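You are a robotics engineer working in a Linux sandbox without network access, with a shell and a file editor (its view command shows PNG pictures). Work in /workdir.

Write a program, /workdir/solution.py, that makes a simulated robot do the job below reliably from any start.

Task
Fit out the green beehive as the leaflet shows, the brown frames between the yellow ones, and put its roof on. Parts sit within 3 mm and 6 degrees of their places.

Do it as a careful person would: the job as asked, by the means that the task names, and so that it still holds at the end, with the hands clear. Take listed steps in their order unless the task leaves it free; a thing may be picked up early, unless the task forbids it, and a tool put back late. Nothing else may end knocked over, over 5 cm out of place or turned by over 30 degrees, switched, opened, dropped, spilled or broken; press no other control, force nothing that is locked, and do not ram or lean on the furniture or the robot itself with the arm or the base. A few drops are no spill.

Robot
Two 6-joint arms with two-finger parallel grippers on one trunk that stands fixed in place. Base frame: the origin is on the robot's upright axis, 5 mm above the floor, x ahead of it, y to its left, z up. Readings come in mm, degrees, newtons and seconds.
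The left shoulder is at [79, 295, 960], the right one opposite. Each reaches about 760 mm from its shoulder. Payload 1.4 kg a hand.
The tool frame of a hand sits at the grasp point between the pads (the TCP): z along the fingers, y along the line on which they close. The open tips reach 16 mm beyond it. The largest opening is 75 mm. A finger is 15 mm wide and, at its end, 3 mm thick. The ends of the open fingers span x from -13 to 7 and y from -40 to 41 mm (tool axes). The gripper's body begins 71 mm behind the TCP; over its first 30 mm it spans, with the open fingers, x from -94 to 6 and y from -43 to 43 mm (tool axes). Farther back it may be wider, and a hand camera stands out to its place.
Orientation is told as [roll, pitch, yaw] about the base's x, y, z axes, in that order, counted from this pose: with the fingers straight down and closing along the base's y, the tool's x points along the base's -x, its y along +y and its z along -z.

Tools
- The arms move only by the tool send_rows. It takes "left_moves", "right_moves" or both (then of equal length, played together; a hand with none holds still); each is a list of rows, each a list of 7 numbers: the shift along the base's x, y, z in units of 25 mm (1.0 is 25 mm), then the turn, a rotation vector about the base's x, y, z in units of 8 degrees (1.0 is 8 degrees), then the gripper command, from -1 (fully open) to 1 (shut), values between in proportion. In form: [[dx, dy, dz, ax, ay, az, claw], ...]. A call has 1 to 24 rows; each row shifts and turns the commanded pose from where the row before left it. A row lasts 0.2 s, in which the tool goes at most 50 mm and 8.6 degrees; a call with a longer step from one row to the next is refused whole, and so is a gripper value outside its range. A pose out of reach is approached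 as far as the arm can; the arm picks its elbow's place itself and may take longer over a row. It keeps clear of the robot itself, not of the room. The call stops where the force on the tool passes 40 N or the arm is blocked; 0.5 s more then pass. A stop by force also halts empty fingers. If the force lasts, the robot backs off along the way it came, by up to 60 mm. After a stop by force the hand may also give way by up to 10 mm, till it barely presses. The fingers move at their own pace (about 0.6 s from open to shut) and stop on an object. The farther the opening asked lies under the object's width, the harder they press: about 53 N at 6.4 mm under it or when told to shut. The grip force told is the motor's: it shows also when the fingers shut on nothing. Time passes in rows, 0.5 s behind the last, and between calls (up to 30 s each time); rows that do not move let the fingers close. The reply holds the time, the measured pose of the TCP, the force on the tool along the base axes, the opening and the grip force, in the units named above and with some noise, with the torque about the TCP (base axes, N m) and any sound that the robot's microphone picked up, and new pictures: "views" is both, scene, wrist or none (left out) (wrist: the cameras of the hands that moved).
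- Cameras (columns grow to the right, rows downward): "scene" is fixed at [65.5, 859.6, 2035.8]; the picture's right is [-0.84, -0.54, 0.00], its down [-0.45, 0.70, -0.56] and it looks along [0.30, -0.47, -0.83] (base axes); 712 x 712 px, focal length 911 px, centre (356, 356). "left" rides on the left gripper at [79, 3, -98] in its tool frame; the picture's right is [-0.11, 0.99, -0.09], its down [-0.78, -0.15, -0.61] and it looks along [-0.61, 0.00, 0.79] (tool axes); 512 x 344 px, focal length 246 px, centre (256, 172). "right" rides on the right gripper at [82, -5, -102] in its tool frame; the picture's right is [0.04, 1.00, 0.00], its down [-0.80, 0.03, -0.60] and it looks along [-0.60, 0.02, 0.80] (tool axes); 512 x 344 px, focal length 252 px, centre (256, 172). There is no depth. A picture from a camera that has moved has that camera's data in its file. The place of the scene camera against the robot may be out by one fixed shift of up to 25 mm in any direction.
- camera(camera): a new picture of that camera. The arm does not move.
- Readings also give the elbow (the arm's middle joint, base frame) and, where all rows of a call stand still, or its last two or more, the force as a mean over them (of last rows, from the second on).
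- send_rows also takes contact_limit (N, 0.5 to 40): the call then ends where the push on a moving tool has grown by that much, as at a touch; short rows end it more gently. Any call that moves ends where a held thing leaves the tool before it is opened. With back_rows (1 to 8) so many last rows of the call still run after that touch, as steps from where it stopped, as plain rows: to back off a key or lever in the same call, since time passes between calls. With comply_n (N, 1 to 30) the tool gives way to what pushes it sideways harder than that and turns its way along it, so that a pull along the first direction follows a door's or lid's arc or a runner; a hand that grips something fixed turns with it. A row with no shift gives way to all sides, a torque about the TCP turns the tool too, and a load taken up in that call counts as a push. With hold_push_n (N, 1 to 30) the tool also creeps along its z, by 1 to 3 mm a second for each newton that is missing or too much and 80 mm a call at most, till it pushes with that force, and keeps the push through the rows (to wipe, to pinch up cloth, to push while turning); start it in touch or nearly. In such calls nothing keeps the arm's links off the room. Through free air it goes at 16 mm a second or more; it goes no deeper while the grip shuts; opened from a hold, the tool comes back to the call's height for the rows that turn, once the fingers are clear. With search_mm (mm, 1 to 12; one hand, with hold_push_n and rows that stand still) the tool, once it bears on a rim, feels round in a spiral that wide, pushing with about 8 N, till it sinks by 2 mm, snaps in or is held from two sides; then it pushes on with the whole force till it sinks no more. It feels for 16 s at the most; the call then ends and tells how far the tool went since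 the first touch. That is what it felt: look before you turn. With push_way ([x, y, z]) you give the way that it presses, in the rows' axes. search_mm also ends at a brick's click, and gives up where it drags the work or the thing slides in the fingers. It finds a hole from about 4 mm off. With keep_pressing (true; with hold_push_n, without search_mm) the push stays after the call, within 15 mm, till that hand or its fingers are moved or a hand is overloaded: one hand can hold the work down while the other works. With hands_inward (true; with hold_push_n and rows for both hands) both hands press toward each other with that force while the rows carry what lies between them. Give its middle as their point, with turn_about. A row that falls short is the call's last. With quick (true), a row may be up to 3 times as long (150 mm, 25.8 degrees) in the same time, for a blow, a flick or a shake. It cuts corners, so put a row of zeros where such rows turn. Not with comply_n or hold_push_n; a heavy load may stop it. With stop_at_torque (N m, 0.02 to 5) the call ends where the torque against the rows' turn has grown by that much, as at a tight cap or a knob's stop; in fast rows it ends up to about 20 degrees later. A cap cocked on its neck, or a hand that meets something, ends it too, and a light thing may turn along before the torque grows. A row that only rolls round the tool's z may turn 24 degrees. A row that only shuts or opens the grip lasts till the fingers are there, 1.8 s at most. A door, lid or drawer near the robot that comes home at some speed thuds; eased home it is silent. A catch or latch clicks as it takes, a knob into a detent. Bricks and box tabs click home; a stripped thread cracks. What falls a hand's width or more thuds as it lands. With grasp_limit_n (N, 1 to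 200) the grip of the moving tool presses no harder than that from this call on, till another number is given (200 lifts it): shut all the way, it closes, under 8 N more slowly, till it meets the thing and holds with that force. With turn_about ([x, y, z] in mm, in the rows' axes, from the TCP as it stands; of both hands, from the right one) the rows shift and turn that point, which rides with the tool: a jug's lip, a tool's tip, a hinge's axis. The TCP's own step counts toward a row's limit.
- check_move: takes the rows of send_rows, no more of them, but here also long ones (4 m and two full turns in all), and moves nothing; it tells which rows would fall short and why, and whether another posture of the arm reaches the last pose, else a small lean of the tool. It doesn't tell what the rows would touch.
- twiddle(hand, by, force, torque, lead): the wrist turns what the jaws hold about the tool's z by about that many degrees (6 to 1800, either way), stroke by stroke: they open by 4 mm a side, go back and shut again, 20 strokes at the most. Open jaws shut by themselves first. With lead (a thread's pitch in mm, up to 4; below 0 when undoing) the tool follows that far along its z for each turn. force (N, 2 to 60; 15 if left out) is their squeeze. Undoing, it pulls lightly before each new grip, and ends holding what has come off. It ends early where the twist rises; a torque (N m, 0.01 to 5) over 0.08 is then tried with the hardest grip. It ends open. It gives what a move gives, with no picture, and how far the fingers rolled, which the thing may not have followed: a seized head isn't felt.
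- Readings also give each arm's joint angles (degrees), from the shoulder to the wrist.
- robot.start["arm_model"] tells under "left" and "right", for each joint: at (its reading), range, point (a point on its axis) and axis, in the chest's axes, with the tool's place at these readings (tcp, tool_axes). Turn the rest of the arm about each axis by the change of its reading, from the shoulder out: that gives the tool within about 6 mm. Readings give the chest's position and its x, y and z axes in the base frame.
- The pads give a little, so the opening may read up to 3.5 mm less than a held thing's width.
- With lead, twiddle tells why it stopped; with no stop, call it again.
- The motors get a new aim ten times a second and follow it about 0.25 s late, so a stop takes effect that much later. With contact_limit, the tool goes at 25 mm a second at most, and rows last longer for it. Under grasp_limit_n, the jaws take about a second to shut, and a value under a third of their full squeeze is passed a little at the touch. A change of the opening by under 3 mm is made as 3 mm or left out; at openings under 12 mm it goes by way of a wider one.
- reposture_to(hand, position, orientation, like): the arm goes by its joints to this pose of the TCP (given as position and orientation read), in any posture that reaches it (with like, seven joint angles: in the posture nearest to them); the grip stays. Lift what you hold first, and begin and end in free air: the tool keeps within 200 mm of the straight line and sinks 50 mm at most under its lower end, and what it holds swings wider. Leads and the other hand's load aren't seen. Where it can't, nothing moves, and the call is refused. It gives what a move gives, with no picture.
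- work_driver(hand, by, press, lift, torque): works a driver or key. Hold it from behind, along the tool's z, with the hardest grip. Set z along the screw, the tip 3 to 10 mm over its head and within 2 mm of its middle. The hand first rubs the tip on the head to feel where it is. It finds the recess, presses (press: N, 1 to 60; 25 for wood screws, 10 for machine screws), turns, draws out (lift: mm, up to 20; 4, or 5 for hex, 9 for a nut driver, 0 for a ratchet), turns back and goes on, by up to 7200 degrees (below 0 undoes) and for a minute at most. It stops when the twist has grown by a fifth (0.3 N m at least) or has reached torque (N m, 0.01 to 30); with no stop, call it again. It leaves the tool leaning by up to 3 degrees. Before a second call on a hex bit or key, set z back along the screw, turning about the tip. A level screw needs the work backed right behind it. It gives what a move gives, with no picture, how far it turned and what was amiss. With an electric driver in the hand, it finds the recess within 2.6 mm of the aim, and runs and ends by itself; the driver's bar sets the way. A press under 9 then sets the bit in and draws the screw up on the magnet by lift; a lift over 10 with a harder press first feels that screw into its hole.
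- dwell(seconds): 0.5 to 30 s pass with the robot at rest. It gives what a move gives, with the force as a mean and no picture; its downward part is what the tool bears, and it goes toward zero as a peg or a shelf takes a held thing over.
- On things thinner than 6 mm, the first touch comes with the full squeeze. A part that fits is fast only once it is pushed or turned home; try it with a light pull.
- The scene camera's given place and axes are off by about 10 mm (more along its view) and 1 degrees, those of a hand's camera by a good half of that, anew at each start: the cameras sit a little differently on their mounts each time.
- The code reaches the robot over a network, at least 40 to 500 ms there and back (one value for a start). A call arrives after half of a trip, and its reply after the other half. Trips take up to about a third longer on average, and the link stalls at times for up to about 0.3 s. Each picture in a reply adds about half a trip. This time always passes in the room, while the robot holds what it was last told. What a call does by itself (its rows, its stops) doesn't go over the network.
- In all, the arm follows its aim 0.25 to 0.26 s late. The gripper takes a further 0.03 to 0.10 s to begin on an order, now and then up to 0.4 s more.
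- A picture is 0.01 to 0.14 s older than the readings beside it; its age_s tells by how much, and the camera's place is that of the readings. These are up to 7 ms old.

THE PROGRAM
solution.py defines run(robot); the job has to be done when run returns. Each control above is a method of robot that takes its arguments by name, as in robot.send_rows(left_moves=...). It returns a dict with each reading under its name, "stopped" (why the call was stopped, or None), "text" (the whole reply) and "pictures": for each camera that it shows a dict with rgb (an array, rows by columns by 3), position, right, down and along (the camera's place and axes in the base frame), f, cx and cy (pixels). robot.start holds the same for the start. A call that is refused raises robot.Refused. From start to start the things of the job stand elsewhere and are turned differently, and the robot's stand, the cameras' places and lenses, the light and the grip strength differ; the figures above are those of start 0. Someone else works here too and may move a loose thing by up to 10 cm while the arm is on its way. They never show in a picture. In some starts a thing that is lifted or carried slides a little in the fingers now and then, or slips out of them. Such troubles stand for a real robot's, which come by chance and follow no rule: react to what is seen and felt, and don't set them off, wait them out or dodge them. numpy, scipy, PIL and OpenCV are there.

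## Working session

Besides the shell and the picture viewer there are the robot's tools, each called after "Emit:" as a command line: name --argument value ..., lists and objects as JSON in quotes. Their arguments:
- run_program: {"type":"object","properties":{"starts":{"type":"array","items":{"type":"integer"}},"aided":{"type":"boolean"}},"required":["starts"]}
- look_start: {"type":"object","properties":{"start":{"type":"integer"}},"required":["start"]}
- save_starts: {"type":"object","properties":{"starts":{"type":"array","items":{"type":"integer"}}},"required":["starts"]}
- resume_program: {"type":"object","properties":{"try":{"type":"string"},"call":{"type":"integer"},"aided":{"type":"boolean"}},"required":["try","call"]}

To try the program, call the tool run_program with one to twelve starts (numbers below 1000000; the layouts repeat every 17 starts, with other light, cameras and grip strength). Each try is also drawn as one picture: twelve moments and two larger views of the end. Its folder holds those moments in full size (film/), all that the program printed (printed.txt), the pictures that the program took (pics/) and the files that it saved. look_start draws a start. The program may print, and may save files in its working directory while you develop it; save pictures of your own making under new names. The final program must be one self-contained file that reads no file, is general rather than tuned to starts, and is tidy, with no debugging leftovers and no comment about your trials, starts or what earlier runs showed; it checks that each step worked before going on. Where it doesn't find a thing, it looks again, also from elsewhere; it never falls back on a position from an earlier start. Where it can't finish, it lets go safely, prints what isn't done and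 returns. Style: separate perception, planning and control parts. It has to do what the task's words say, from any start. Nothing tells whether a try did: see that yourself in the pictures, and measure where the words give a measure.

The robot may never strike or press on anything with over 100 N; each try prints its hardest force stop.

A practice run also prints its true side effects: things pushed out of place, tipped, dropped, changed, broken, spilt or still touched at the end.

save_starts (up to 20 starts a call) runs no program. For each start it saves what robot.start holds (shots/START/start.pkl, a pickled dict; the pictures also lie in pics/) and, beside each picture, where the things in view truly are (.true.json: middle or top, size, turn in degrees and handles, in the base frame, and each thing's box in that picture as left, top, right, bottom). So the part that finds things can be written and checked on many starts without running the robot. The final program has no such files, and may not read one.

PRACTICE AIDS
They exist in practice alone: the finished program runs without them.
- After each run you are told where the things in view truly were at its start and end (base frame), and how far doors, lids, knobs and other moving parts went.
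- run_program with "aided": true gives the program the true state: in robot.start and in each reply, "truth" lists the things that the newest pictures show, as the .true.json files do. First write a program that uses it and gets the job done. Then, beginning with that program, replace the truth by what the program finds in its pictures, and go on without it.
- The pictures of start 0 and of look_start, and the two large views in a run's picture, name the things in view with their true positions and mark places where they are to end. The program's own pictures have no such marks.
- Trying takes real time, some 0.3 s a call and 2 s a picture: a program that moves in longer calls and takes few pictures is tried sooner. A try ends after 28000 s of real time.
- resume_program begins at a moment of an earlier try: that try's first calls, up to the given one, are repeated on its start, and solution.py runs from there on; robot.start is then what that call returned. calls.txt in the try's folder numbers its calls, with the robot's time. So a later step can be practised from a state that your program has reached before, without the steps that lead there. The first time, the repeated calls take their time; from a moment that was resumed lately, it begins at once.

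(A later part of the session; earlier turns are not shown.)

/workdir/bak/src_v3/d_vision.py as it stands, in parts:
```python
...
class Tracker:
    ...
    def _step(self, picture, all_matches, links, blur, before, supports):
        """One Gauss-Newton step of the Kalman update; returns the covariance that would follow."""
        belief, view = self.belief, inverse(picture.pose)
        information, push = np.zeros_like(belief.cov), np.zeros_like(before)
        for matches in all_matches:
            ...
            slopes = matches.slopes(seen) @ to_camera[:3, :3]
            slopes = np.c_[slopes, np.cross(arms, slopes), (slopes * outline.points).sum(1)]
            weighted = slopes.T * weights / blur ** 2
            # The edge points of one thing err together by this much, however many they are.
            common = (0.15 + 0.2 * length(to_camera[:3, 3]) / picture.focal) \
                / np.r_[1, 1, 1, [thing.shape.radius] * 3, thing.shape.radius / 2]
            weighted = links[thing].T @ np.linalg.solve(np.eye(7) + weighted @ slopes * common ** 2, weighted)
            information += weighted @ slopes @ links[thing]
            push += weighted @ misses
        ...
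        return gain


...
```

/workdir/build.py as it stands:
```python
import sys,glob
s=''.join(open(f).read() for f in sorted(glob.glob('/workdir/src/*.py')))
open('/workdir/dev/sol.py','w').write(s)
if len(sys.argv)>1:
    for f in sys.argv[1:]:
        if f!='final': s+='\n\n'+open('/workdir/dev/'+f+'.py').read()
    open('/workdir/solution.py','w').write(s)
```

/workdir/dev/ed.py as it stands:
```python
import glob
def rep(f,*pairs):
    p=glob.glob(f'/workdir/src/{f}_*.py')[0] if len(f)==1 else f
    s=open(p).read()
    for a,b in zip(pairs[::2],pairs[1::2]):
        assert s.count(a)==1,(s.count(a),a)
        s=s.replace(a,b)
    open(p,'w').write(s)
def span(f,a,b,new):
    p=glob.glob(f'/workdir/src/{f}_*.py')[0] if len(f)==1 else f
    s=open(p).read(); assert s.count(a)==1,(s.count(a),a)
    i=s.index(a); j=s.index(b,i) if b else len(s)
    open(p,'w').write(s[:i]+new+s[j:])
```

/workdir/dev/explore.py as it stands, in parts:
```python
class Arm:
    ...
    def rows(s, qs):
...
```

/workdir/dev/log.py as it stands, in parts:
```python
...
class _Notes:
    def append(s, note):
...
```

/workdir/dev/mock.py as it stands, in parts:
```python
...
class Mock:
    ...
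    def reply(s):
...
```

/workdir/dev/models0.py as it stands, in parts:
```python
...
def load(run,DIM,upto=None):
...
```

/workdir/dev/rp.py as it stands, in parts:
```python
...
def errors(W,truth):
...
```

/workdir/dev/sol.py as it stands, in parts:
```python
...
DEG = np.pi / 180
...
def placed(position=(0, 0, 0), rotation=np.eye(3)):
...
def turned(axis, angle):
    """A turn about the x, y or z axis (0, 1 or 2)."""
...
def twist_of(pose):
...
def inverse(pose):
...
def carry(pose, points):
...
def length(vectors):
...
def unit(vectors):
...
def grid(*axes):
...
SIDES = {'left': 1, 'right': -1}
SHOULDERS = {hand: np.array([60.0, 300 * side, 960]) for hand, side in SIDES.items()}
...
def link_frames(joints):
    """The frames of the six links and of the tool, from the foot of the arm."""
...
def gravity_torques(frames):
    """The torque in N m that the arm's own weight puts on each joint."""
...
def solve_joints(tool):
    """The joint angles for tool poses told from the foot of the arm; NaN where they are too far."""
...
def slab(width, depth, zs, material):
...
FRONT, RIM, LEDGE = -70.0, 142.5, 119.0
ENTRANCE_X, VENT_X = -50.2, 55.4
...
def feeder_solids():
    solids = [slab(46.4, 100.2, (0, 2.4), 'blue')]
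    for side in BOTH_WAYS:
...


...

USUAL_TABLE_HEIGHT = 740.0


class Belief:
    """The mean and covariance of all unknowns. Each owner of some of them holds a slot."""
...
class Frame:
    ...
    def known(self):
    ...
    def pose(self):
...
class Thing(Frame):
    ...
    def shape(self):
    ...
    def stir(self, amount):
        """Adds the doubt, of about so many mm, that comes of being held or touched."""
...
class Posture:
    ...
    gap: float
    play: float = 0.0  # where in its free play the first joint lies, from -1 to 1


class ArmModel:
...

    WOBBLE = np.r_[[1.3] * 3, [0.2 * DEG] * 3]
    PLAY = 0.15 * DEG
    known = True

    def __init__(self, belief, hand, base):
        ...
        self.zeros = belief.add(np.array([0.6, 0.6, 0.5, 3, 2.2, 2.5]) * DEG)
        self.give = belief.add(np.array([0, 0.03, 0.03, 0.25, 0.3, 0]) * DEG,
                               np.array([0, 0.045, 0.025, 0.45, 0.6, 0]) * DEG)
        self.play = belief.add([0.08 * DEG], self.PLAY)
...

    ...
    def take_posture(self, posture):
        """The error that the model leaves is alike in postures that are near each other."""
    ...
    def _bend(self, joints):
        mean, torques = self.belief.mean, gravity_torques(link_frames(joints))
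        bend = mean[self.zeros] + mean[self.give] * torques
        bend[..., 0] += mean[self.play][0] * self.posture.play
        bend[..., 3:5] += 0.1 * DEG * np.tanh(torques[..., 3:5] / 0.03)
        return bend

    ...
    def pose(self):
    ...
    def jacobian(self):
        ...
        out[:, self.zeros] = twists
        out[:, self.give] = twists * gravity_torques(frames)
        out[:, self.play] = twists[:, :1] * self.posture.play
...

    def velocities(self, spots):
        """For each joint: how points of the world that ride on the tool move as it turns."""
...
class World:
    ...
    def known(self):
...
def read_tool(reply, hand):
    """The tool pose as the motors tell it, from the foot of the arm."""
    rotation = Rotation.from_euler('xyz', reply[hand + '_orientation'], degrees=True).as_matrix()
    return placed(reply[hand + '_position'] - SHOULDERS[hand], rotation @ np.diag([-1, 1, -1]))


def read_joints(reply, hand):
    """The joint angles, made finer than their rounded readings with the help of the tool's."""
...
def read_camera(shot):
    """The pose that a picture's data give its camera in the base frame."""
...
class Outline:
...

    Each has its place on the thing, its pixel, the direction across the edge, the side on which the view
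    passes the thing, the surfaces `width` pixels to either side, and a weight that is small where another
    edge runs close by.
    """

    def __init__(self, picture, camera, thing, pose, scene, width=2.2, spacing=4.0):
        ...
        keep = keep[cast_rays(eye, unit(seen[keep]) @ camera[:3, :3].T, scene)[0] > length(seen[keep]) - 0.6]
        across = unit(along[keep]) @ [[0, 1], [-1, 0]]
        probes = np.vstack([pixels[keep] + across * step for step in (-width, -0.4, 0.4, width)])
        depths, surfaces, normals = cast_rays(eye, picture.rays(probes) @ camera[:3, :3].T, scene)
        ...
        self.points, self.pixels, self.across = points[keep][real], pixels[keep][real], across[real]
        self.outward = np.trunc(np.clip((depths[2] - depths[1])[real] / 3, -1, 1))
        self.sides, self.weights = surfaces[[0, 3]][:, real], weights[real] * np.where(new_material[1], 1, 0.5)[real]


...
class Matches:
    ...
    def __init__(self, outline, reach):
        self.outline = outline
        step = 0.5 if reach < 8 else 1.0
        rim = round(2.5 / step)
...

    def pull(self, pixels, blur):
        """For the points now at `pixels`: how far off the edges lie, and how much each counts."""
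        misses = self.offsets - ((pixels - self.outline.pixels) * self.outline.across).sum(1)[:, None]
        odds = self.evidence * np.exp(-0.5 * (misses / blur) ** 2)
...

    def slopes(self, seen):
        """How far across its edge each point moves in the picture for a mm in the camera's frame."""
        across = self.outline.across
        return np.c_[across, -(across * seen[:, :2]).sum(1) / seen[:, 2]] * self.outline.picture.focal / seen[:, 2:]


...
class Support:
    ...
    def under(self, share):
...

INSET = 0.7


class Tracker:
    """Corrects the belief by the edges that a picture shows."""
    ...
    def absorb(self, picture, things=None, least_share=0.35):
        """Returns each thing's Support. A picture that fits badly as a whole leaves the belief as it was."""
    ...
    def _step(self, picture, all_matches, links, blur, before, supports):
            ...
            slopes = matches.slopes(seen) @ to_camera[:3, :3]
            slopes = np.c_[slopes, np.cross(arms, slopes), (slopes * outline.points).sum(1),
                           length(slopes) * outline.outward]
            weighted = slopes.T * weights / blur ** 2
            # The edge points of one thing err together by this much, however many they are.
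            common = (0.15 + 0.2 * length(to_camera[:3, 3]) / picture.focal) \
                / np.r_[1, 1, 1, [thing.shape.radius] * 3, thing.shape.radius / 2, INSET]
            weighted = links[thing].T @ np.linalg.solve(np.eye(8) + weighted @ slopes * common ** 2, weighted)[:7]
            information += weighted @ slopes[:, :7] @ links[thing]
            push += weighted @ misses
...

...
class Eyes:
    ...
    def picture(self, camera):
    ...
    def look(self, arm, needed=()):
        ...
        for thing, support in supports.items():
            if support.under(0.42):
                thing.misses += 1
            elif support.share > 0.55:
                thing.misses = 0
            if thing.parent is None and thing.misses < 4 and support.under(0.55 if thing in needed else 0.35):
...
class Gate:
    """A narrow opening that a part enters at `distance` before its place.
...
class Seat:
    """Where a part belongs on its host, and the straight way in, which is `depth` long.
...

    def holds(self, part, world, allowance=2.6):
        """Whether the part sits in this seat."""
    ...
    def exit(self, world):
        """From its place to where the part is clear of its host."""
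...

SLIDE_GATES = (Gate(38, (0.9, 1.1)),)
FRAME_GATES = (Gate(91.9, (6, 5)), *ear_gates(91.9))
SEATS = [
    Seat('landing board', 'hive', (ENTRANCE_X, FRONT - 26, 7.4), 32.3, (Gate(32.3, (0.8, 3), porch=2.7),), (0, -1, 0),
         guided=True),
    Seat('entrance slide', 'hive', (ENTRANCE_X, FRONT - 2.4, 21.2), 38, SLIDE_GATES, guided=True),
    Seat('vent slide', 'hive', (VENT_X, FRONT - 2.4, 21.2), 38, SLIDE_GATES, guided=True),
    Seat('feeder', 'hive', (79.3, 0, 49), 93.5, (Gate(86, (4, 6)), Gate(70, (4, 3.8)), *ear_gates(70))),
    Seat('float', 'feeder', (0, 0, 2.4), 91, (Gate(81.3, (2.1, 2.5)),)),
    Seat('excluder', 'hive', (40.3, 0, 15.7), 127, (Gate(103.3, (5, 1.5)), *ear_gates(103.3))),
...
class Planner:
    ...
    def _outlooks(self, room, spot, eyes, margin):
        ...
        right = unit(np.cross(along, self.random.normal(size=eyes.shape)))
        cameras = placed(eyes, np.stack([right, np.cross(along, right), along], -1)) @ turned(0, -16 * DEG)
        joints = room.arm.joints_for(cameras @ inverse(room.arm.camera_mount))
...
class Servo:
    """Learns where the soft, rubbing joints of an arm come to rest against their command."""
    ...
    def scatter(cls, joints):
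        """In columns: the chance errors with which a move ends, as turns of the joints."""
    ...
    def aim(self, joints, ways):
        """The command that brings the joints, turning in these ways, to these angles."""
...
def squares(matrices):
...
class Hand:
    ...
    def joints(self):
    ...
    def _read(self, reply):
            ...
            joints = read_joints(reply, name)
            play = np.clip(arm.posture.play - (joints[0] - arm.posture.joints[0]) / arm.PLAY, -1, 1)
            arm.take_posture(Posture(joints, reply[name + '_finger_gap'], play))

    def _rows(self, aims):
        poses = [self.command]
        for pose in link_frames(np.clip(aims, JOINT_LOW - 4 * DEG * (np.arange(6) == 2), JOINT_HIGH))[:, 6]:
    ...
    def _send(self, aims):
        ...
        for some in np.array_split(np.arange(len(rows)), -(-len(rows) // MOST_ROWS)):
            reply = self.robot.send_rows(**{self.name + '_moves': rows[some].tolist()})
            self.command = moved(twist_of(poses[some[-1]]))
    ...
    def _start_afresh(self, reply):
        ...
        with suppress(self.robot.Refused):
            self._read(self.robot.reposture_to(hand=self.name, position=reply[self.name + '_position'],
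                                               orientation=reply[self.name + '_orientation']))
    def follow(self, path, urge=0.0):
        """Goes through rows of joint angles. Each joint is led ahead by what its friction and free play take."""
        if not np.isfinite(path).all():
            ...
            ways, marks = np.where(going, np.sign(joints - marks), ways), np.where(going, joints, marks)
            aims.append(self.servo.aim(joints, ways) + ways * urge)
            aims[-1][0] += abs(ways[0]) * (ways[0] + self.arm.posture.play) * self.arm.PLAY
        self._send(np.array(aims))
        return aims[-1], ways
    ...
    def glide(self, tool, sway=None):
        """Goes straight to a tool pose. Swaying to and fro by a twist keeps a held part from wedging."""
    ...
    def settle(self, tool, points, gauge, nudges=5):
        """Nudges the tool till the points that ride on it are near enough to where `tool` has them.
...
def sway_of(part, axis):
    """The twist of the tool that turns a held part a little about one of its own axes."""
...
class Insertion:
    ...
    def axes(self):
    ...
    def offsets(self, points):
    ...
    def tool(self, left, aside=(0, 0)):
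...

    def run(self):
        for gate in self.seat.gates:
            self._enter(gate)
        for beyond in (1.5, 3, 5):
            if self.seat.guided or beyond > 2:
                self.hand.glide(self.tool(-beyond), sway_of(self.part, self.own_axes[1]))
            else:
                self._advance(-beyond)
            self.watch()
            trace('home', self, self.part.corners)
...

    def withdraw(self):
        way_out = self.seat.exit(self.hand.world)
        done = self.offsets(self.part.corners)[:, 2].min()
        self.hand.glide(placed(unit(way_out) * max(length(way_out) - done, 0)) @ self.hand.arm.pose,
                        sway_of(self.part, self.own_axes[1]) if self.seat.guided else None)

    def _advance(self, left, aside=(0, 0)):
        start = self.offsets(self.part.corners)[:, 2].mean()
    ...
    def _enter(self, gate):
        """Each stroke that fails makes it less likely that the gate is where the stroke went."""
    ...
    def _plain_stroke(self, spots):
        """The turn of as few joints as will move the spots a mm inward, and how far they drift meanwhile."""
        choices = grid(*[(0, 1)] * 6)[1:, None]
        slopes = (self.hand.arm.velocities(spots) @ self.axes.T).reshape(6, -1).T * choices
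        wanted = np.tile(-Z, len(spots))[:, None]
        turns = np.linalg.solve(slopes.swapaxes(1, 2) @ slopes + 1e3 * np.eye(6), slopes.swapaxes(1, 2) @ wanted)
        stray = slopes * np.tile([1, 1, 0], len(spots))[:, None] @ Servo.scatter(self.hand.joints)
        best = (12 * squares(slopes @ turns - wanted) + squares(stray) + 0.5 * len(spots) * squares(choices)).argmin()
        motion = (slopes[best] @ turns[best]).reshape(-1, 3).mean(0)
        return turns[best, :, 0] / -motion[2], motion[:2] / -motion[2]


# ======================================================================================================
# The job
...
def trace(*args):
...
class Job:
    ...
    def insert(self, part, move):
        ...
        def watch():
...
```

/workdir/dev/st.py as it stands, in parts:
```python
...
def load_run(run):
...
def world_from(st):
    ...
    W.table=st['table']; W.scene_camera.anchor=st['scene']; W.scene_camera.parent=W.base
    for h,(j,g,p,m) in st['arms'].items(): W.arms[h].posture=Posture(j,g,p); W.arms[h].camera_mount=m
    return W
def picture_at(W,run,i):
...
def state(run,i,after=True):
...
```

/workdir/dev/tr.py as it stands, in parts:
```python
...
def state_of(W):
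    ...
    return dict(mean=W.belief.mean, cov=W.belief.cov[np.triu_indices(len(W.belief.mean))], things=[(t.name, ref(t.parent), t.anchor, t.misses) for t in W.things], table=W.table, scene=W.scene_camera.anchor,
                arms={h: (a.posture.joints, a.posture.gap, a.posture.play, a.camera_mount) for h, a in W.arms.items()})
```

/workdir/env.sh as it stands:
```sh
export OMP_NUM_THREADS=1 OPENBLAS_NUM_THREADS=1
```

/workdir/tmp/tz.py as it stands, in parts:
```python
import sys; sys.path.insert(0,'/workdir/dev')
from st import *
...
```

View /workdir/tmp/a.png

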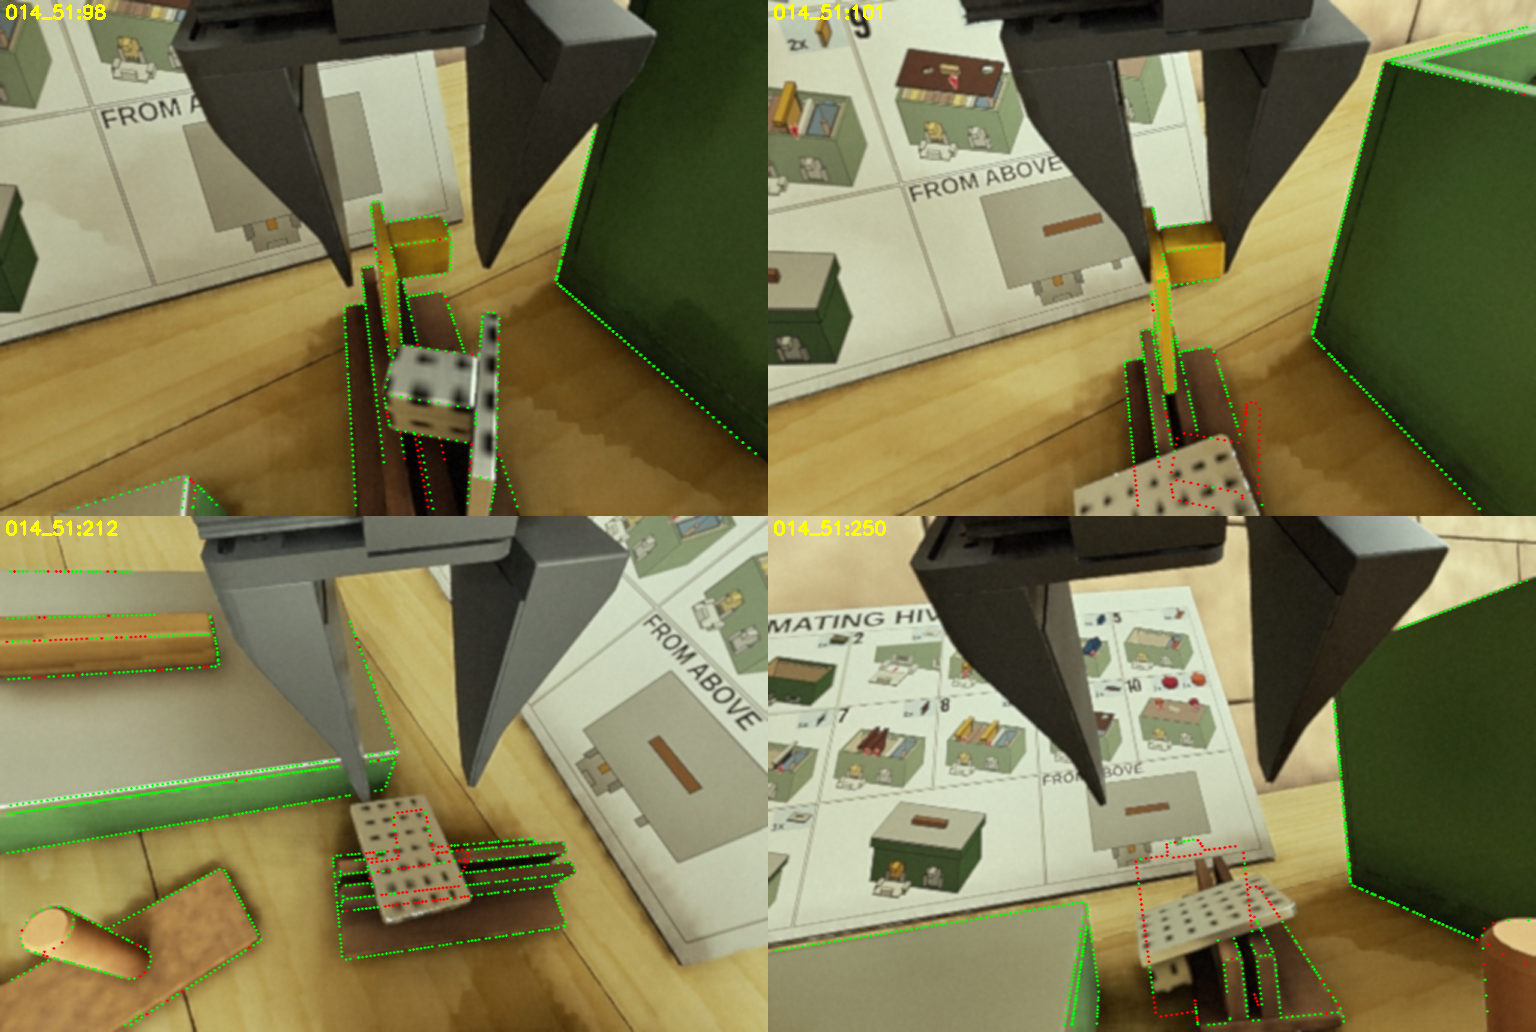

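```bash
cd /workdir && . ./env.sh
cat tmp/rep.py; cat > tmp/t5.py <<'E'
import sys; sys.path.insert(0,'/workdir/dev')
from st import *
run=sys.argv[1].replace('_','_start'); d,calls,notes,ev=load_run(run)
for i in sorted(notes):
    if int(sys.argv[2])<=i<=int(sys.argv[3]):
        W,pic,_=state(run,i,False); H=W['hive']; arm=W.arms[sys.argv[4]]; rel=lambda: inverse(H.pose)@arm.pose; r0=rel(); h0=H.pose
        s=Tracker(W).absorb(pic); print(i,notes[i][1][0],'tool in hive',r0[:3,3],'->',rel()[:3,3],twist_of(inverse(r0)@rel())[3:]/DEG,'hive moved',twist_of(inverse(h0)@H.pose)[[0,1,5]]/(1,1,DEG),{t.name:round(u.share,2) for t,u in s.items() if t.name in('hive','feeder')})
E
python tmp/t5.py 014_45 320 344 right | sed 's/np.float64//g'
```

```text
# replay insertion looks: error of held part against hive (truth)
import sys; sys.path.insert(0,'/workdir/dev')
from st import *
import sol
for a in sys.argv[2:]: exec(a)
tot=[]
for d in sorted(glob.glob('/workdir/runs/'+sys.argv[1])):
    run=d.split('/')[-1]
    _,calls,notes,ev=load_run(run)
    idx=sorted({e[0] for e in ev if e[1].startswith(('hover','stroke','home'))}&set(notes)); G={}
    for i in idx:
        st=pickle.loads(zlib.decompress(notes[i][2])); h=[n for n,p,_,_ in st['things'] if isinstance(p,str)]
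        if h: G.setdefault(h[0],[]).append((i,st))
    for name,L in G.items():
        W=world_from(L[0][1]); T=Tracker(W); part=[t for t in W.known() if isinstance(t.parent,ArmModel)][0]; v=[]; part.stir(2)
        for i,st in L[:9]:
            for h,(j,g,p,m) in st['arms'].items(): W.arms[h].take_posture(Posture(j,g,p))
            part.stir(.3); W['hive'].stir(.6)
            T.absorb(picture_at(W,run,i))
            E={e[0]:e[1] for e in errors(W,calls[i][2].get('truth') or []) if not isinstance(e,str)}
            if name in E and 'hive' in E: v.append((E[name]-E['hive'])@W['hive'].pose[:3,:3])
        if v: print(run[9:].rjust(2),name[:8].ljust(8),np.mean(v,0).round(1),end='\n' if len(tot)%3==2 else ' | '); tot.append(np.mean(v,0))
print('\nmean abs',np.abs(tot).mean(0))
325 l tool in hive [ 60.12  -6.57 154.6 ] -> [ 60.43  -6.37 155.01] [ 0.01  0.01 -0.01] hive moved [-0.06  0.01 -0.  ] {'hive': (0.6), 'feeder': (0.54)}
326 r tool in hive [ 60.41  -6.42 155.01] -> [ 59.8   -6.52 155.31] [-0.04  0.03  0.03] hive moved [0.13 0.11 0.03] {'hive': (0.7), 'feeder': (0.54)}
328 l tool in hive [ 60.02  -5.76 148.75] -> [ 59.82  -5.65 148.33] [-0.01  0.01 -0.01] hive moved [ 0.   -0.07 -0.01] {'hive': (0.59), 'feeder': (0.39)}
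329 r tool in hive [ 59.81  -5.64 148.34] -> [ 60.68  -5.97 147.56] [-0.06 -0.05 -0.28] hive moved [-0.24  0.15 -0.13] {'hive': (0.37), 'feeder': (0.56)}
342 l tool in hive [ 60.73  -7.01 135.1 ] -> [ 60.89  -5.73 135.17] [-0.02 -0.06 -0.04] hive moved [ 0.05 -0.76 -0.03] {'hive': (0.62), 'feeder': (0.34)}
343 r tool in hive [ 60.84  -5.76 135.13] -> [ 59.78  -5.7  135.78] [-0.02 -0.02  0.18] hive moved [0.16 0.01 0.06] {'hive': (0.73), 'feeder': (0.52)}
```

```bash
cd /workdir && . ./env.sh; python tmp/tz.py 014_45 310 344 feeder "hive box"; python tmp/jc.py 014_45 322 328; python dev/st.py 1.5 014_45:326 014_45:328
```

```text
310 hive box [570.0, -90.0, 816.0] -94.0 [741.0, 892.0]
310 syrup feeder [583.0, -173.0, 918.0] 86.0 [873.0, 963.0]
311 syrup feeder [582.0, -174.0, 918.0] 86.0 [873.0, 963.0]
312 syrup feeder [582.0, -174.0, 907.0] 86.0 [862.0, 953.0]
315 syrup feeder [581.0, -175.0, 887.0] 86.0 [842.0, 932.0]
316 syrup feeder [580.0, -175.0, 864.0] 86.0 [820.0, 909.0]
319 syrup feeder [579.0, -175.0, 864.0] 86.0 [820.0, 909.0]
320 syrup feeder [580.0, -175.0, 865.0] 86.0 [821.0, 910.0]
321 syrup feeder [580.0, -174.0, 867.0] 86.0 [822.0, 911.0]
322 syrup feeder [583.0, -174.0, 868.0] 86.0 [823.0, 913.0]
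323 syrup feeder [581.0, -173.0, 865.0] 86.0 [820.0, 910.0]
324 syrup feeder [579.0, -174.0, 857.0] 86.0 [811.0, 902.0]
327 syrup feeder [580.0, -174.0, 848.0] 86.0 [804.0, 893.0]
331 syrup feeder [582.0, -174.0, 849.0] 87.0 [804.0, 894.0]
333 syrup feeder [582.0, -174.0, 848.0] 87.0 [804.0, 893.0]
334 syrup feeder [582.0, -174.0, 848.0] 87.0 [803.0, 893.0]
340 syrup feeder [581.0, -175.0, 840.0] 86.0 [795.0, 885.0]
341 syrup feeder [581.0, -175.0, 838.0] 86.0 [793.0, 883.0]
344 syrup feeder [579.0, -175.0, 954.0] 87.0 [909.0, 999.0]
322 r 2 dq [ 0.04 -0.   -0.13 -0.62 -0.4   0.09] q-c [0.05 0.44 0.4  0.59 0.35 0.22] [0.9, 0.2, -0.5] 2.6
323 r 2 dq [-0.07 -0.01  0.39 -0.01  0.52  0.01] q-c [-0.06  0.44  0.92 -0.71 -0.02  0.14] [1.1, 0.4, -1.5] 2.6
324 r 4 dq [ 0.06  0.91  0.34 -0.18 -0.11 -0.02] q-c [ 0.07 -0.78  0.86  0.05  0.05  0.12] [-0.7, -0.4, -0.6] 2.6
327 r 4 dq [-0.23 -0.27  2.2  -2.69 -0.01  0.01] q-c [ 0.38  1.56 -0.39  1.43  0.05  0.12] [4.9, 1.4, -0.7] 2.6
[ 18.  41.  73.  32. -12. -20.]
```

View /workdir/tmp/a.png

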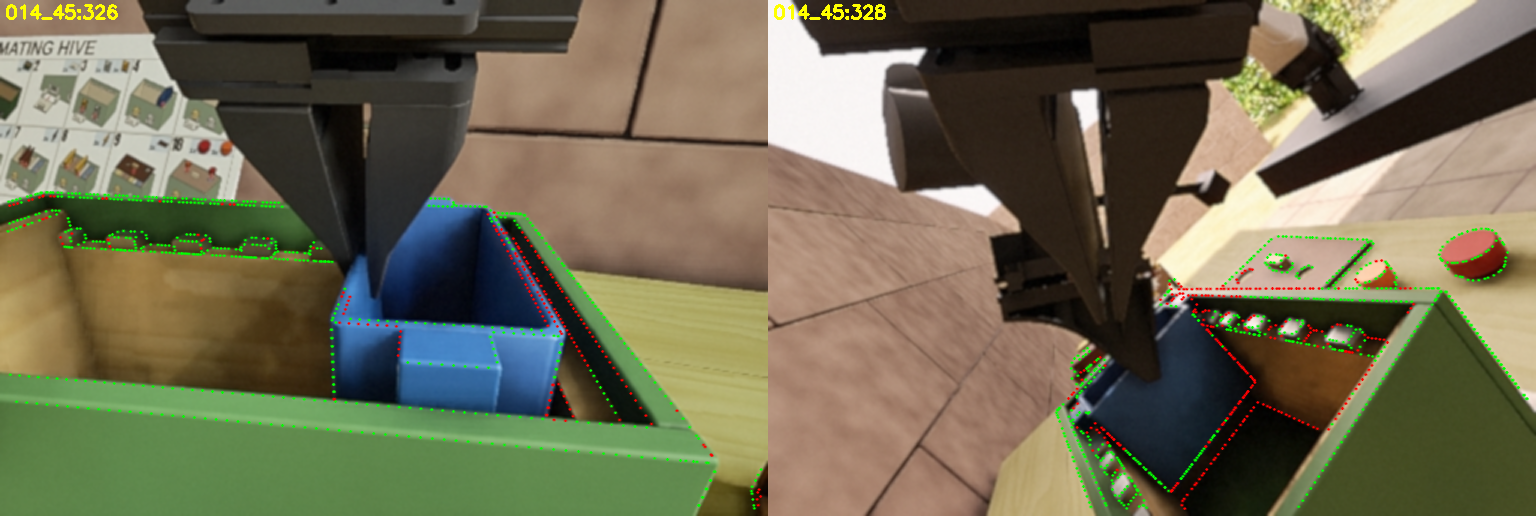

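```bash
cd /workdir && . ./env.sh; cat > tmp/t6.py <<'E'
import sys; sys.path.insert(0,'/workdir/dev')
from st import *
out=[]
for d in sorted(glob.glob('/workdir/runs/014_*')):
    calls=pickle.load(open(d+'/log.pkl','rb'))['calls']; last=calls[0][2]
    mount={h:inverse(placed(SHOULDERS[h])@read_tool(last,h))@read_camera(last['pictures'][h]) for h in SIDES}
    for i,(n,kw,r) in enumerate(calls):
        if n=='camera' and kw['camera']!='scene':
            h=kw['camera']; t=twist_of(inverse(placed(SHOULDERS[h])@read_tool(last,h))@read_camera(r['pictures'][h])@inverse(mount[h])); out.append((length(t[:3]),length(t[3:])/DEG,d[-2:],i))
        elif isinstance(r,dict) and 'left_position' in r: last=r
a=np.array([o[:2] for o in out]); print(len(a),np.percentile(a,[50,90,97,99,99.9],axis=0).T); print([o for o in out if o[2]=='45' and 324<o[3]<331]); print({k:v for k,v in r['pictures'].items()} or calls[i-3][2].get('pictures')); print([c[2]['pictures'] for c in calls if c[0]=='camera'][-2])
E
python tmp/t6.py | sed 's/np.float64//g'; python tmp/jc.py 014_45 327 341
```

```text
3074 [[0.37 0.67 0.86 1.01 1.98]
 [0.1  0.18 0.29 0.33 0.41]]
[((0.25622366734266), (0.10192085103151428), '45', 325), ((0.5689106775795664), (0.09672209489004616), '45', 326), ((0.25622366734266), (0.10192085103151428), '45', 328), ((0.537689626156859), (0.0990978248918659), '45', 329)]
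{}
{'right': {'position': array([ 179.9,  227.6, 1080.3]), 'right': array([0.48, 0.79, 0.38]), 'down': array([ 0.44, -0.59,  0.67]), 'along': array([ 0.76, -0.16, -0.64]), 'f': 246.2, 'cx': 256.0, 'cy': 172.0, 'age_s': 0.028}}
327 r 4 dq [-0.23 -0.27  2.2  -2.69 -0.01  0.01] q-c [ 0.38  1.56 -0.39  1.43  0.05  0.12] [4.9, 1.4, -0.7] 2.6
331 r 2 dq [-0.04  0.05  0.18 -0.61  0.01  0.29] q-c [-0.03 -0.93  1.51  1.21  0.9  -0.29] [-0.7, 0.3, -1.0] 2.6
332 r 2 dq [ 0.06  0.03  0.01 -0.   -0.12 -0.08] q-c [ 0.07 -0.87  1.35  1.38  0.74  0.05] [-1.3, -0.3, -1.0] 2.6
333 r 2 dq [-0.    0.   -0.02 -0.02  0.11 -0.03] q-c [0.01 0.45 0.5  1.71 0.28 0.11] [1.2, 1.2, -1.0] 2.6
334 r 2 dq [ 0.02  0.02  0.22 -0.29 -0.11 -0.  ] q-c [ 0.03 -0.82  1.62  1.18  0.69  0.13] [-0.3, 0.7, 0.3] 2.6
335 r 2 dq [-0.01 -0.08 -0.01  0.08  0.01  0.19] q-c [ 0.01  0.37  0.5   1.63  0.17 -0.25] [1.1, 2.1, 0.2] 2.6
336 r 2 dq [ 0.01  0.01 -0.02  0.01  0.02 -0.07] q-c [0.03 0.46 0.5  1.73 0.18 0.06] [-0.3, -0.9, -1.5] 2.6
337 r 2 dq [ 0.07  0.04 -0.02 -0.01 -0.02  0.  ] q-c [0.08 0.48 0.5  1.76 0.15 0.14] [-0.6, 0.4, -1.7] 2.6
338 r 2 dq [ 0.02 -0.    0.02 -0.09  0.02  0.  ] q-c [0.03 0.45 0.54 1.74 0.18 0.13] [-0.1, 1.2, -0.5] 2.6
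339 r 2 dq [ 0.01 -0.03  0.02 -0.02 -0.12 -0.03] q-c [0.02 0.41 0.53 1.98 0.63 0.1 ] [1.8, 0.8, -1.5] 2.6
340 r 4 dq [-0.02  0.92  0.19 -0.17  0.   -0.08] q-c [-0.01 -0.88  0.7   0.09  0.17  0.05] [-0.9, 0.2, -1.1] 2.6
341 r 4 dq [ 0.06  0.26  0.1  -0.19  0.   -0.  ] q-c [ 0.08 -0.93  0.61  0.07  0.17  0.13] [-2.9, -0.5, -0.1] 2.6
[ 18.  42.  74.  31. -12. -19.]
```

```bash
cd /workdir/dev && . ../env.sh && python - <<'E'
from ed import rep, span
rep('c',"    play: float = 0.0  # where in its free play the first joint lies, from -1 to 1\n",
"    play: float = 0.0  # where in its free play the first joint lies, from -1 to 1\n    strain: np.ndarray = 0.0  # the torques that the joints bear beside the arm's weight\n",
"        mean, torques = self.belief.mean, gravity_torques(link_frames(joints))\n        bend = mean[self.zeros] + mean[self.give] * torques\n",
"        mean, torques = self.belief.mean, gravity_torques(link_frames(joints))\n        bend = mean[self.zeros] + mean[self.give] * (torques + self.posture.strain)\n        torques = torques + LASH * self.posture.strain\n",
"out[:, self.give] = twists * gravity_torques(frames)","out[:, self.give] = twists * (gravity_torques(frames) + self.posture.strain)",
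"USUAL_TABLE_HEIGHT = 740.0\n","USUAL_TABLE_HEIGHT = 740.0\nLASH = 0\nZOOM = 0.4\n")
rep('d',"        across = unit(along[keep]) @ [[0, 1], [-1, 0]]\n",
"        across = unit(along[keep]) @ [[0, 1], [-1, 0]] * np.maximum(ZOOM * picture.focal / seen[keep, 2:], 1)\n",
"        misses = self.offsets - ((pixels - self.outline.pixels) * self.outline.across).sum(1)[:, None]","        misses = self.offsets - ((pixels - self.outline.pixels) * self.gauge).sum(1)[:, None]",
"        self.outline = outline\n        step","        self.outline, self.gauge = outline, outline.across / length(outline.across)[:, None] ** 2\n        step",
"        across = self.outline.across\n        return np.c_[across, -(across * seen[:, :2]).sum(1) / seen[:, 2]] * self.outline.picture.focal / seen[:, 2:]",
"        gauge = self.gauge\n        return np.c_[gauge, -(gauge * seen[:, :2]).sum(1) / seen[:, 2]] * self.outline.picture.focal / seen[:, 2:]")
rep('/workdir/dev/st.py',"for h,(j,g,p,m) in st['arms'].items(): W.arms[h].posture=Posture(j,g,p);","for h,(j,g,p,m,*x) in st['arms'].items(): W.arms[h].posture=Posture(j,g,p,*x);")
rep('/workdir/dev/tr.py',"a.posture.play, a.camera_mount)","a.posture.play, a.camera_mount, a.posture.strain)")
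E
cd .. && python build.py && cat > dev/seq.py <<'E'
# replays the looks of insertions; prints how much each look corrects the tool against the hive, the shares, and the error against the truth
import sys; sys.path.insert(0,'/workdir/dev')
from st import *
import sol
STRAIN=1
for a in sys.argv[2:]: exec(a)
def strains(calls):
    cmd={h:read_tool(calls[0][2],h) for h in SIDES}; s={h:np.zeros(6) for h in SIDES}; out=[]
    for n,kw,r in calls:
        if n=='reposture_to' and isinstance(r,dict): cmd[kw['hand']]=read_tool({kw['hand']+'_position':kw['position'],kw['hand']+'_orientation':kw['orientation']},kw['hand'])
        if n=='send_rows':
            h=[k for k in kw if 'moves' in k][0].split('_')[0]; rows=np.array(kw[h+'_moves'])
            for R,row in zip(Rotation.from_rotvec(rows[:,3:6]*8*DEG).as_matrix(),rows): cmd[h]=placed(cmd[h][:3,3]+25*row[:3],R@cmd[h][:3,:3])
            s={**s,h:Servo.STIFFNESS*(read_joints(r,h)-solve_joints(cmd[h]))}
        out.append(s)
    return out
C,S,ER=[],{},{}
for d in sorted(glob.glob('/workdir/runs/'+sys.argv[1].replace('_','_start'))):
    run=d.split('/')[-1]; _,calls,notes,ev=load_run(run); SS=strains(calls); seen=set()
    for seat in sorted({e[2] for e in ev if e[1].startswith('hover')}):
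        idx=sorted({e[0] for e in ev if e[1].startswith(('hover','stroke','home')) and e[2]==seat}); idx=[i for i in idx if i<idx[0]+70][:6]
        idx=[i for i in sorted(notes) if idx[0]-1<=i<=idx[-1]]
        L=[(i,pickle.loads(zlib.decompress(notes[i][2]))) for i in idx]
        W=world_from(L[0][1]); T=Tracker(W); part=[t for t in W.known() if isinstance(t.parent,ArmModel)][0]; arm=part.parent; part.stir(1); H=W['hive']; v=[]
        for k,(i,st) in enumerate(L):
            if not any(isinstance(p,str) for _,p,_,_ in st['things']): break
            for h,(j,g,p,m,*_) in st['arms'].items(): W.arms[h].take_posture(Posture(j,g,p,STRAIN*SS[i][h]))
            own=notes[i][1]==arm.hand
            if not own: part.stir(.3); H.stir(.6)
            r0=(inverse(H.pose)@arm.pose)[:3,3]; s=T.absorb(picture_at(W,run,i))
            if k>1: C.append((inverse(H.pose)@arm.pose)[:3,3]-r0)
            for t in (part,H):
                if t in s and s[t].expected>20: S.setdefault(('hive' if t is H else 'part')+('' if own else '2'),[]).append(s[t].share)
            E={e[0]:e[1] for e in errors(W,calls[i][2].get('truth') or []) if not isinstance(e,str)}
            if own and part.name in E and 'hive' in E and 'frame' not in part.name: v.append((E[part.name]-E['hive'])@H.pose[:3,:3])
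        if v: ER.setdefault(part.name,[]).append(np.mean(v,0))
    load_run.cache_clear()
print(sys.argv[2:],'corr',np.sqrt(np.mean(np.square(C),0)),{k:np.percentile(v,[5,50]) for k,v in S.items()},'err sd',np.vstack([v-np.mean(v,0) for v in ER.values() if len(v)>3]).std(0))
print('   bias',{k[:5]:np.mean(v,0).round(1) for k,v in ER.items() if len(v)>3})
E
time (python dev/seq.py '014_*' STRAIN=0 sol.ZOOM=0 > tmp/o1 2>&1 & python dev/seq.py '014_*' sol.ZOOM=0 > tmp/o2 2>&1; wait; python dev/seq.py '014_*' sol.ZOOM=0.4 >> tmp/o1 2>&1 & python dev/seq.py '014_*' sol.ZOOM=0.4 sol.LASH=1 >> tmp/o2 2>&1; wait;  python dev/seq.py '014_*' sol.ZOOM=0.6 >> tmp/o1 2>&1 & python dev/seq.py '014_*' sol.INSET=100 >> tmp/o2 2>&1; wait; cat tmp/o1 tmp/o2 | sed 's/array//g')
```

```text
['STRAIN=0', 'sol.ZOOM=0'] corr [0.34 0.27 0.24] {'part2': ([0.58, 0.74]), 'hive2': ([0.6 , 0.79]), 'part': ([0.57, 0.75]), 'hive': ([0.57, 0.74])} err sd [0.51 0.44 0.51]
   bias {'landi': ([ 0.2,  0.1, -0.6]), 'entra': ([-0.1,  0.2,  0.1]), 'vent ': ([ 0. , -0.3,  0.1]), 'feede': ([-0.2,  0.1,  0.2]), 'float': ([0.1, 0.4, 0.2])}
['sol.ZOOM=0.4'] corr [0.36 0.27 0.19] {'part2': ([0.58, 0.74]), 'hive2': ([0.6 , 0.79]), 'part': ([0.6 , 0.75]), 'hive': ([0.63, 0.76])} err sd [0.53 0.44 0.54]
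   bias {'landi': ([ 0.2,  0.1, -0.6]), 'entra': ([-0.1,  0.2,  0.2]), 'vent ': ([ 0.1, -0.4,  0.1]), 'feede': ([-0.2,  0.1,  0.2]), 'float': ([0.1, 0.4, 0.2])}
['sol.ZOOM=0.6'] corr [0.36 0.27 0.2 ] {'part2': ([0.58, 0.74]), 'hive2': ([0.62, 0.79]), 'part': ([0.62, 0.78]), 'hive': ([0.64, 0.77])} err sd [0.52 0.44 0.54]
   bias {'landi': ([ 0.2,  0.1, -0.6]), 'entra': ([-0.1,  0.2,  0.2]), 'vent ': ([ 0.1, -0.3,  0.1]), 'feede': ([-0.2,  0. ,  0.2]), 'float': ([0.1, 0.4, 0.2])}
['sol.ZOOM=0'] corr [0.36 0.27 0.19] {'part2': ([0.58, 0.75]), 'hive2': ([0.6 , 0.79]), 'part': ([0.58, 0.75]), 'hive': ([0.59, 0.75])} err sd [0.53 0.44 0.54]
   bias {'landi': ([ 0.2,  0.1, -0.6]), 'entra': ([-0.1,  0.2,  0.2]), 'vent ': ([ 0.1, -0.4,  0.1]), 'feede': ([-0.2,  0.1,  0.2]), 'float': ([0.1, 0.4, 0.2])}
['sol.ZOOM=0.4', 'sol.LASH=1'] corr [0.39 0.27 0.2 ] {'part2': ([0.58, 0.75]), 'hive2': ([0.6 , 0.79]), 'part': ([0.61, 0.75]), 'hive': ([0.62, 0.76])} err sd [0.51 0.43 0.51]
   bias {'landi': ([ 0.2,  0.1, -0.6]), 'entra': ([-0.1,  0.2,  0.2]), 'vent ': ([ 0. , -0.4,  0.1]), 'feede': ([-0.2,  0.1,  0.2]), 'float': ([0. , 0.3, 0.2])}
['sol.INSET=100'] corr [0.36 0.27 0.19] {'part2': ([0.58, 0.75]), 'hive2': ([0.62, 0.79]), 'part': ([0.6 , 0.76]), 'hive': ([0.63, 0.76])} err sd [0.52 0.43 0.56]
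   bias {'landi': ([ 0.2,  0.1, -0.4]), 'entra': ([-0.1,  0.2,  0. ]), 'vent ': ([ 0.1, -0.4,  0.1]), 'feede': ([-0.1,  0.1,  0.3]), 'float': ([0. , 0.2, 0.3])}
real	5m44.021s
user	11m4.908s
sys	0m14.917s
```

```bash
cd /workdir/dev && . ../env.sh && python - <<'E'
from ed import rep, span
rep('c',"        torques = torques + LASH * self.posture.strain\n","","LASH = 0\nZOOM = 0.4\n","")
rep('d',"np.maximum(ZOOM * picture.focal","np.maximum(0.5 * picture.focal",
"""    Each has its place on the thing, its pixel, the direction across the edge, the side on which the view
    passes the thing, the surfaces `width` pixels to either side, and a weight that is small where another
    edge runs close by.
""","""    Each has its place on the thing, its pixel, a step across the edge (a pixel, or half a mm if that is
    more), the surfaces `width` steps to either side, and a weight that is small where another edge runs close by.
""",
"        self.outward = np.trunc(np.clip((depths[2] - depths[1])[real] / 3, -1, 1))\n","",
"INSET = 0.7\n\n\n","",
"""            slopes = np.c_[slopes, np.cross(arms, slopes), (slopes * outline.points).sum(1),
                           length(slopes) * outline.outward]
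""","""            slopes = np.c_[slopes, np.cross(arms, slopes), (slopes * outline.points).sum(1)]
""",
"thing.shape.radius / 2, INSET]","thing.shape.radius / 2]",
"np.eye(8) + weighted @ slopes * common ** 2, weighted)[:7]","np.eye(7) + weighted @ slopes * common ** 2, weighted)",
"weighted @ slopes[:, :7] @ links","weighted @ slopes @ links",
"support.under(0.42):","support.under(0.38):","            elif support.share > 0.55:\n                thing.misses = 0","            elif support.share > 0.48:\n                thing.misses = 0")
rep('b',"slab(46.4, 100.2, (0, 2.4), 'blue')","slab(46.4, 100.2, (0, 4.3), 'blue')")
rep('e',"Seat('float', 'feeder', (0, 0, 2.4), 91, (Gate(81.3, (2.1, 2.5)),))","Seat('float', 'feeder', (0, 0, 4.3), 89, (Gate(79.4, (2.1, 2.5)),))",
"FRONT - 26, 7.4), 32.3, (Gate(32.3, (0.8, 3), porch=2.7),)","FRONT - 26, 7.8), 32.3, (Gate(32.3, (0.8, 3), porch=2.4),)",
"(ENTRANCE_X, FRONT - 2.4, 21.2), 38,","(ENTRANCE_X, FRONT - 2.4, 21.8), 38,","(VENT_X, FRONT - 2.4, 21.2), 38,","(VENT_X, FRONT - 2.4, 21.8), 38,","Gate(38, (0.9, 1.1))","Gate(37.4, (0.9, 1.1))",
"turned(0, -16 * DEG)","turned(0, -20 * DEG)","allowance=2.6","allowance=2.5")
rep('g',"""            play = np.clip(arm.posture.play - (joints[0] - arm.posture.joints[0]) / arm.PLAY, -1, 1)
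            arm.take_posture(Posture(joints, reply[name + '_finger_gap'], play))
""","""            play = np.clip(arm.posture.play - (joints[0] - arm.posture.joints[0]) / arm.PLAY, -1, 1)
            strain = Servo.STIFFNESS * np.nan_to_num(joints - solve_joints(self.command)) * (not reply['stopped'])
            arm.take_posture(Posture(joints, reply[name + '_finger_gap'], play,
                                     strain if arm is self.arm else arm.posture.strain))
""",
"""            aims.append(self.servo.aim(joints, ways) + ways * urge)
            aims[-1][0] += abs(ways[0]) * (ways[0] + self.arm.posture.play) * self.arm.PLAY
""","""            aim = self.servo.aim(joints, ways)
            aim += self.arm.GIVE * (self.arm.posture.strain - Servo.STIFFNESS * (joints - aim))
            aim[0] += abs(ways[0]) * (ways[0] + self.arm.posture.play) * self.arm.PLAY
            aims.append(aim + ways * urge)
""","led ahead by what its friction and free play take","led ahead by what its friction, give and play take",
"""    def run(self):
        for gate in self.seat.gates:
            self._enter(gate)
        for beyond""","""    def run(self):
        self.watch()
        for gate in self.seat.gates:
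            self._enter(gate)
        self._go_home()
        self._centre()

    def _go_home(self):
        for beyond""",
"""    def withdraw(self):
        way_out = self.seat.exit(self.hand.world)
        done = self.offsets(self.part.corners)[:, 2].min()
        self.hand.glide(placed(unit(way_out) * max(length(way_out) - done, 0)) @ self.hand.arm.pose,
                        sway_of(self.part, self.own_axes[1]) if self.seat.guided else None)

""","""    def _centre(self):
        \"\"\"Brings a part with much play to the middle of its seat.\"\"\"
        corners = self.part.corners
        for _ in range(3):
            if self.seat.guided or length(self.offsets(corners).mean(0) / (1.5, 1.5, 3)) < 1:
                return
            self.hand.settle(self.tool(0.5), carry(self.part.local_pose, corners), self.axes / [[0.9], [0.9], [1.5]])
            self.watch()
            trace('centred', self, corners)

""",
"""    def _go_home(self):""","""    def withdraw(self):
        way_out = self.seat.exit(self.hand.world)
        done = self.offsets(self.part.corners)[:, 2].min()
        self.hand.glide(placed(unit(way_out) * max(length(way_out) - done, 0)) @ self.hand.arm.pose,
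                        sway_of(self.part, self.own_axes[1]) if self.seat.guided else None)

    def _go_home(self):""")
span('g',"        choices = grid(*[(0, 1)] * 6)[1:, None]\n        slopes = (self.hand",None,'''        choices = grid(*[(0, 1)] * 6)[1:, None]
        motions = self.hand.arm.velocities(spots) @ self.axes.T
        common = motions.mean(1)
        slopes = np.c_[common, 3 * (motions - common[:, None]).reshape(6, -1)].T * choices
        wanted = np.r_[-Z, np.zeros(spots.size)][:, None]
        turns = np.linalg.solve(slopes.swapaxes(1, 2) @ slopes + 250 * np.eye(6), slopes.swapaxes(1, 2) @ wanted)
        stray = slopes[:, :2] @ Servo.scatter(self.hand.joints)
        turn = turns[(12 * squares(slopes @ turns - wanted) + squares(stray) + 0.5 * squares(choices)).argmin(), :, 0]
        motion = turn @ common
        return turn / -motion[2], motion[:2] / -motion[2]
''')
rep('c',"    PLAY = 0.15 * DEG\n","    PLAY = 0.15 * DEG\n    GIVE = np.array([0, 0.045, 0.025, 0.45, 0.6, 0]) * DEG  # for a N m\n",
"""np.array([0, 0.03, 0.03, 0.25, 0.3, 0]) * DEG,
                               np.array([0, 0.045, 0.025, 0.45, 0.6, 0]) * DEG)""","np.array([0, 0.03, 0.03, 0.25, 0.3, 0]) * DEG, self.GIVE)")
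E
cd ..; python build.py; grep -B3 -A3 "left the tool" runs/01[234]_*/trace.txt | cut -c6-150 | head -30; grep -h " stroke " runs/014_start{37,38,39,41,42,45}/trace.txt | awk '{gsub(/[][]/,""); r=sqrt($6*$6+$7*$7+$8*$8); n++; if(r>2)k++} END{print n,k}'
```

```text
012_start4/trace.txt-159     stroke [0.3 0.8 34.1] [1.2 0.5 -0.3] max 34.5 hive:0.76/392 landi:0.78/76
012_start4/trace.txt-160 SETBACK the landing board does not go in
012_start4/trace.txt-160 MOVE ('landing board', 'r29 w31 [0.2 -20.4 17.5]', 5.9, 'table') cpu 42 sim 226 wall 280
012_start4/trace.txt:166 HEARD/STOPPED None stopped in row 7 (right hand): the held thing left the tool; the commanded pose is now the measured o
012_start4/trace.txt:167 SETBACK the right arm was stopped: stopped in row 7 (right hand): the held thing left the tool; the commanded pose is no
012_start4/trace.txt-177 MOVE ('landing board', 'l-24 w30 [0.0 -21.3 17.7]', 0.0, 'seat') cpu 43 sim 264 wall 307
012_start4/trace.txt-190    before grasp [-0.2 -0.7 0.7 -0.8 0.9 -0.2] gap 52.0 landi:0.65/102
012_start4/trace.txt-193    lifted [-0.3 0.0 1.1 0.1 -0.5 0.2] gap 29.6 landi:0.77/98

013_start2/trace.txt-576     hover 25.3 aim [-0.  -3.3] [0.2 -0.3 26.2] [0.2 -0.4 -0.2] max 26.5 hive:0.68/357 brood:0.77/38
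013_start2/trace.txt-585     lined [-0.3 -1.5] [-0.9 -0.8 32.0] [0.2 -0.0 -0.2] max 32.2 
013_start2/trace.txt-587     stroke [-1.0 0.6 23.3] [-0.1 -0.6 -0.3] max 23.5 hive:0.81/347 brood:0.77/26
013_start2/trace.txt:588 HEARD/STOPPED None stopped in row 8 (right hand): the held thing left the tool; the commanded pose is now the measured o
013_start2/trace.txt:589 SETBACK the right arm was stopped: stopped in row 8 (right hand): the held thing left the tool; the commanded pose is no
133 15
```

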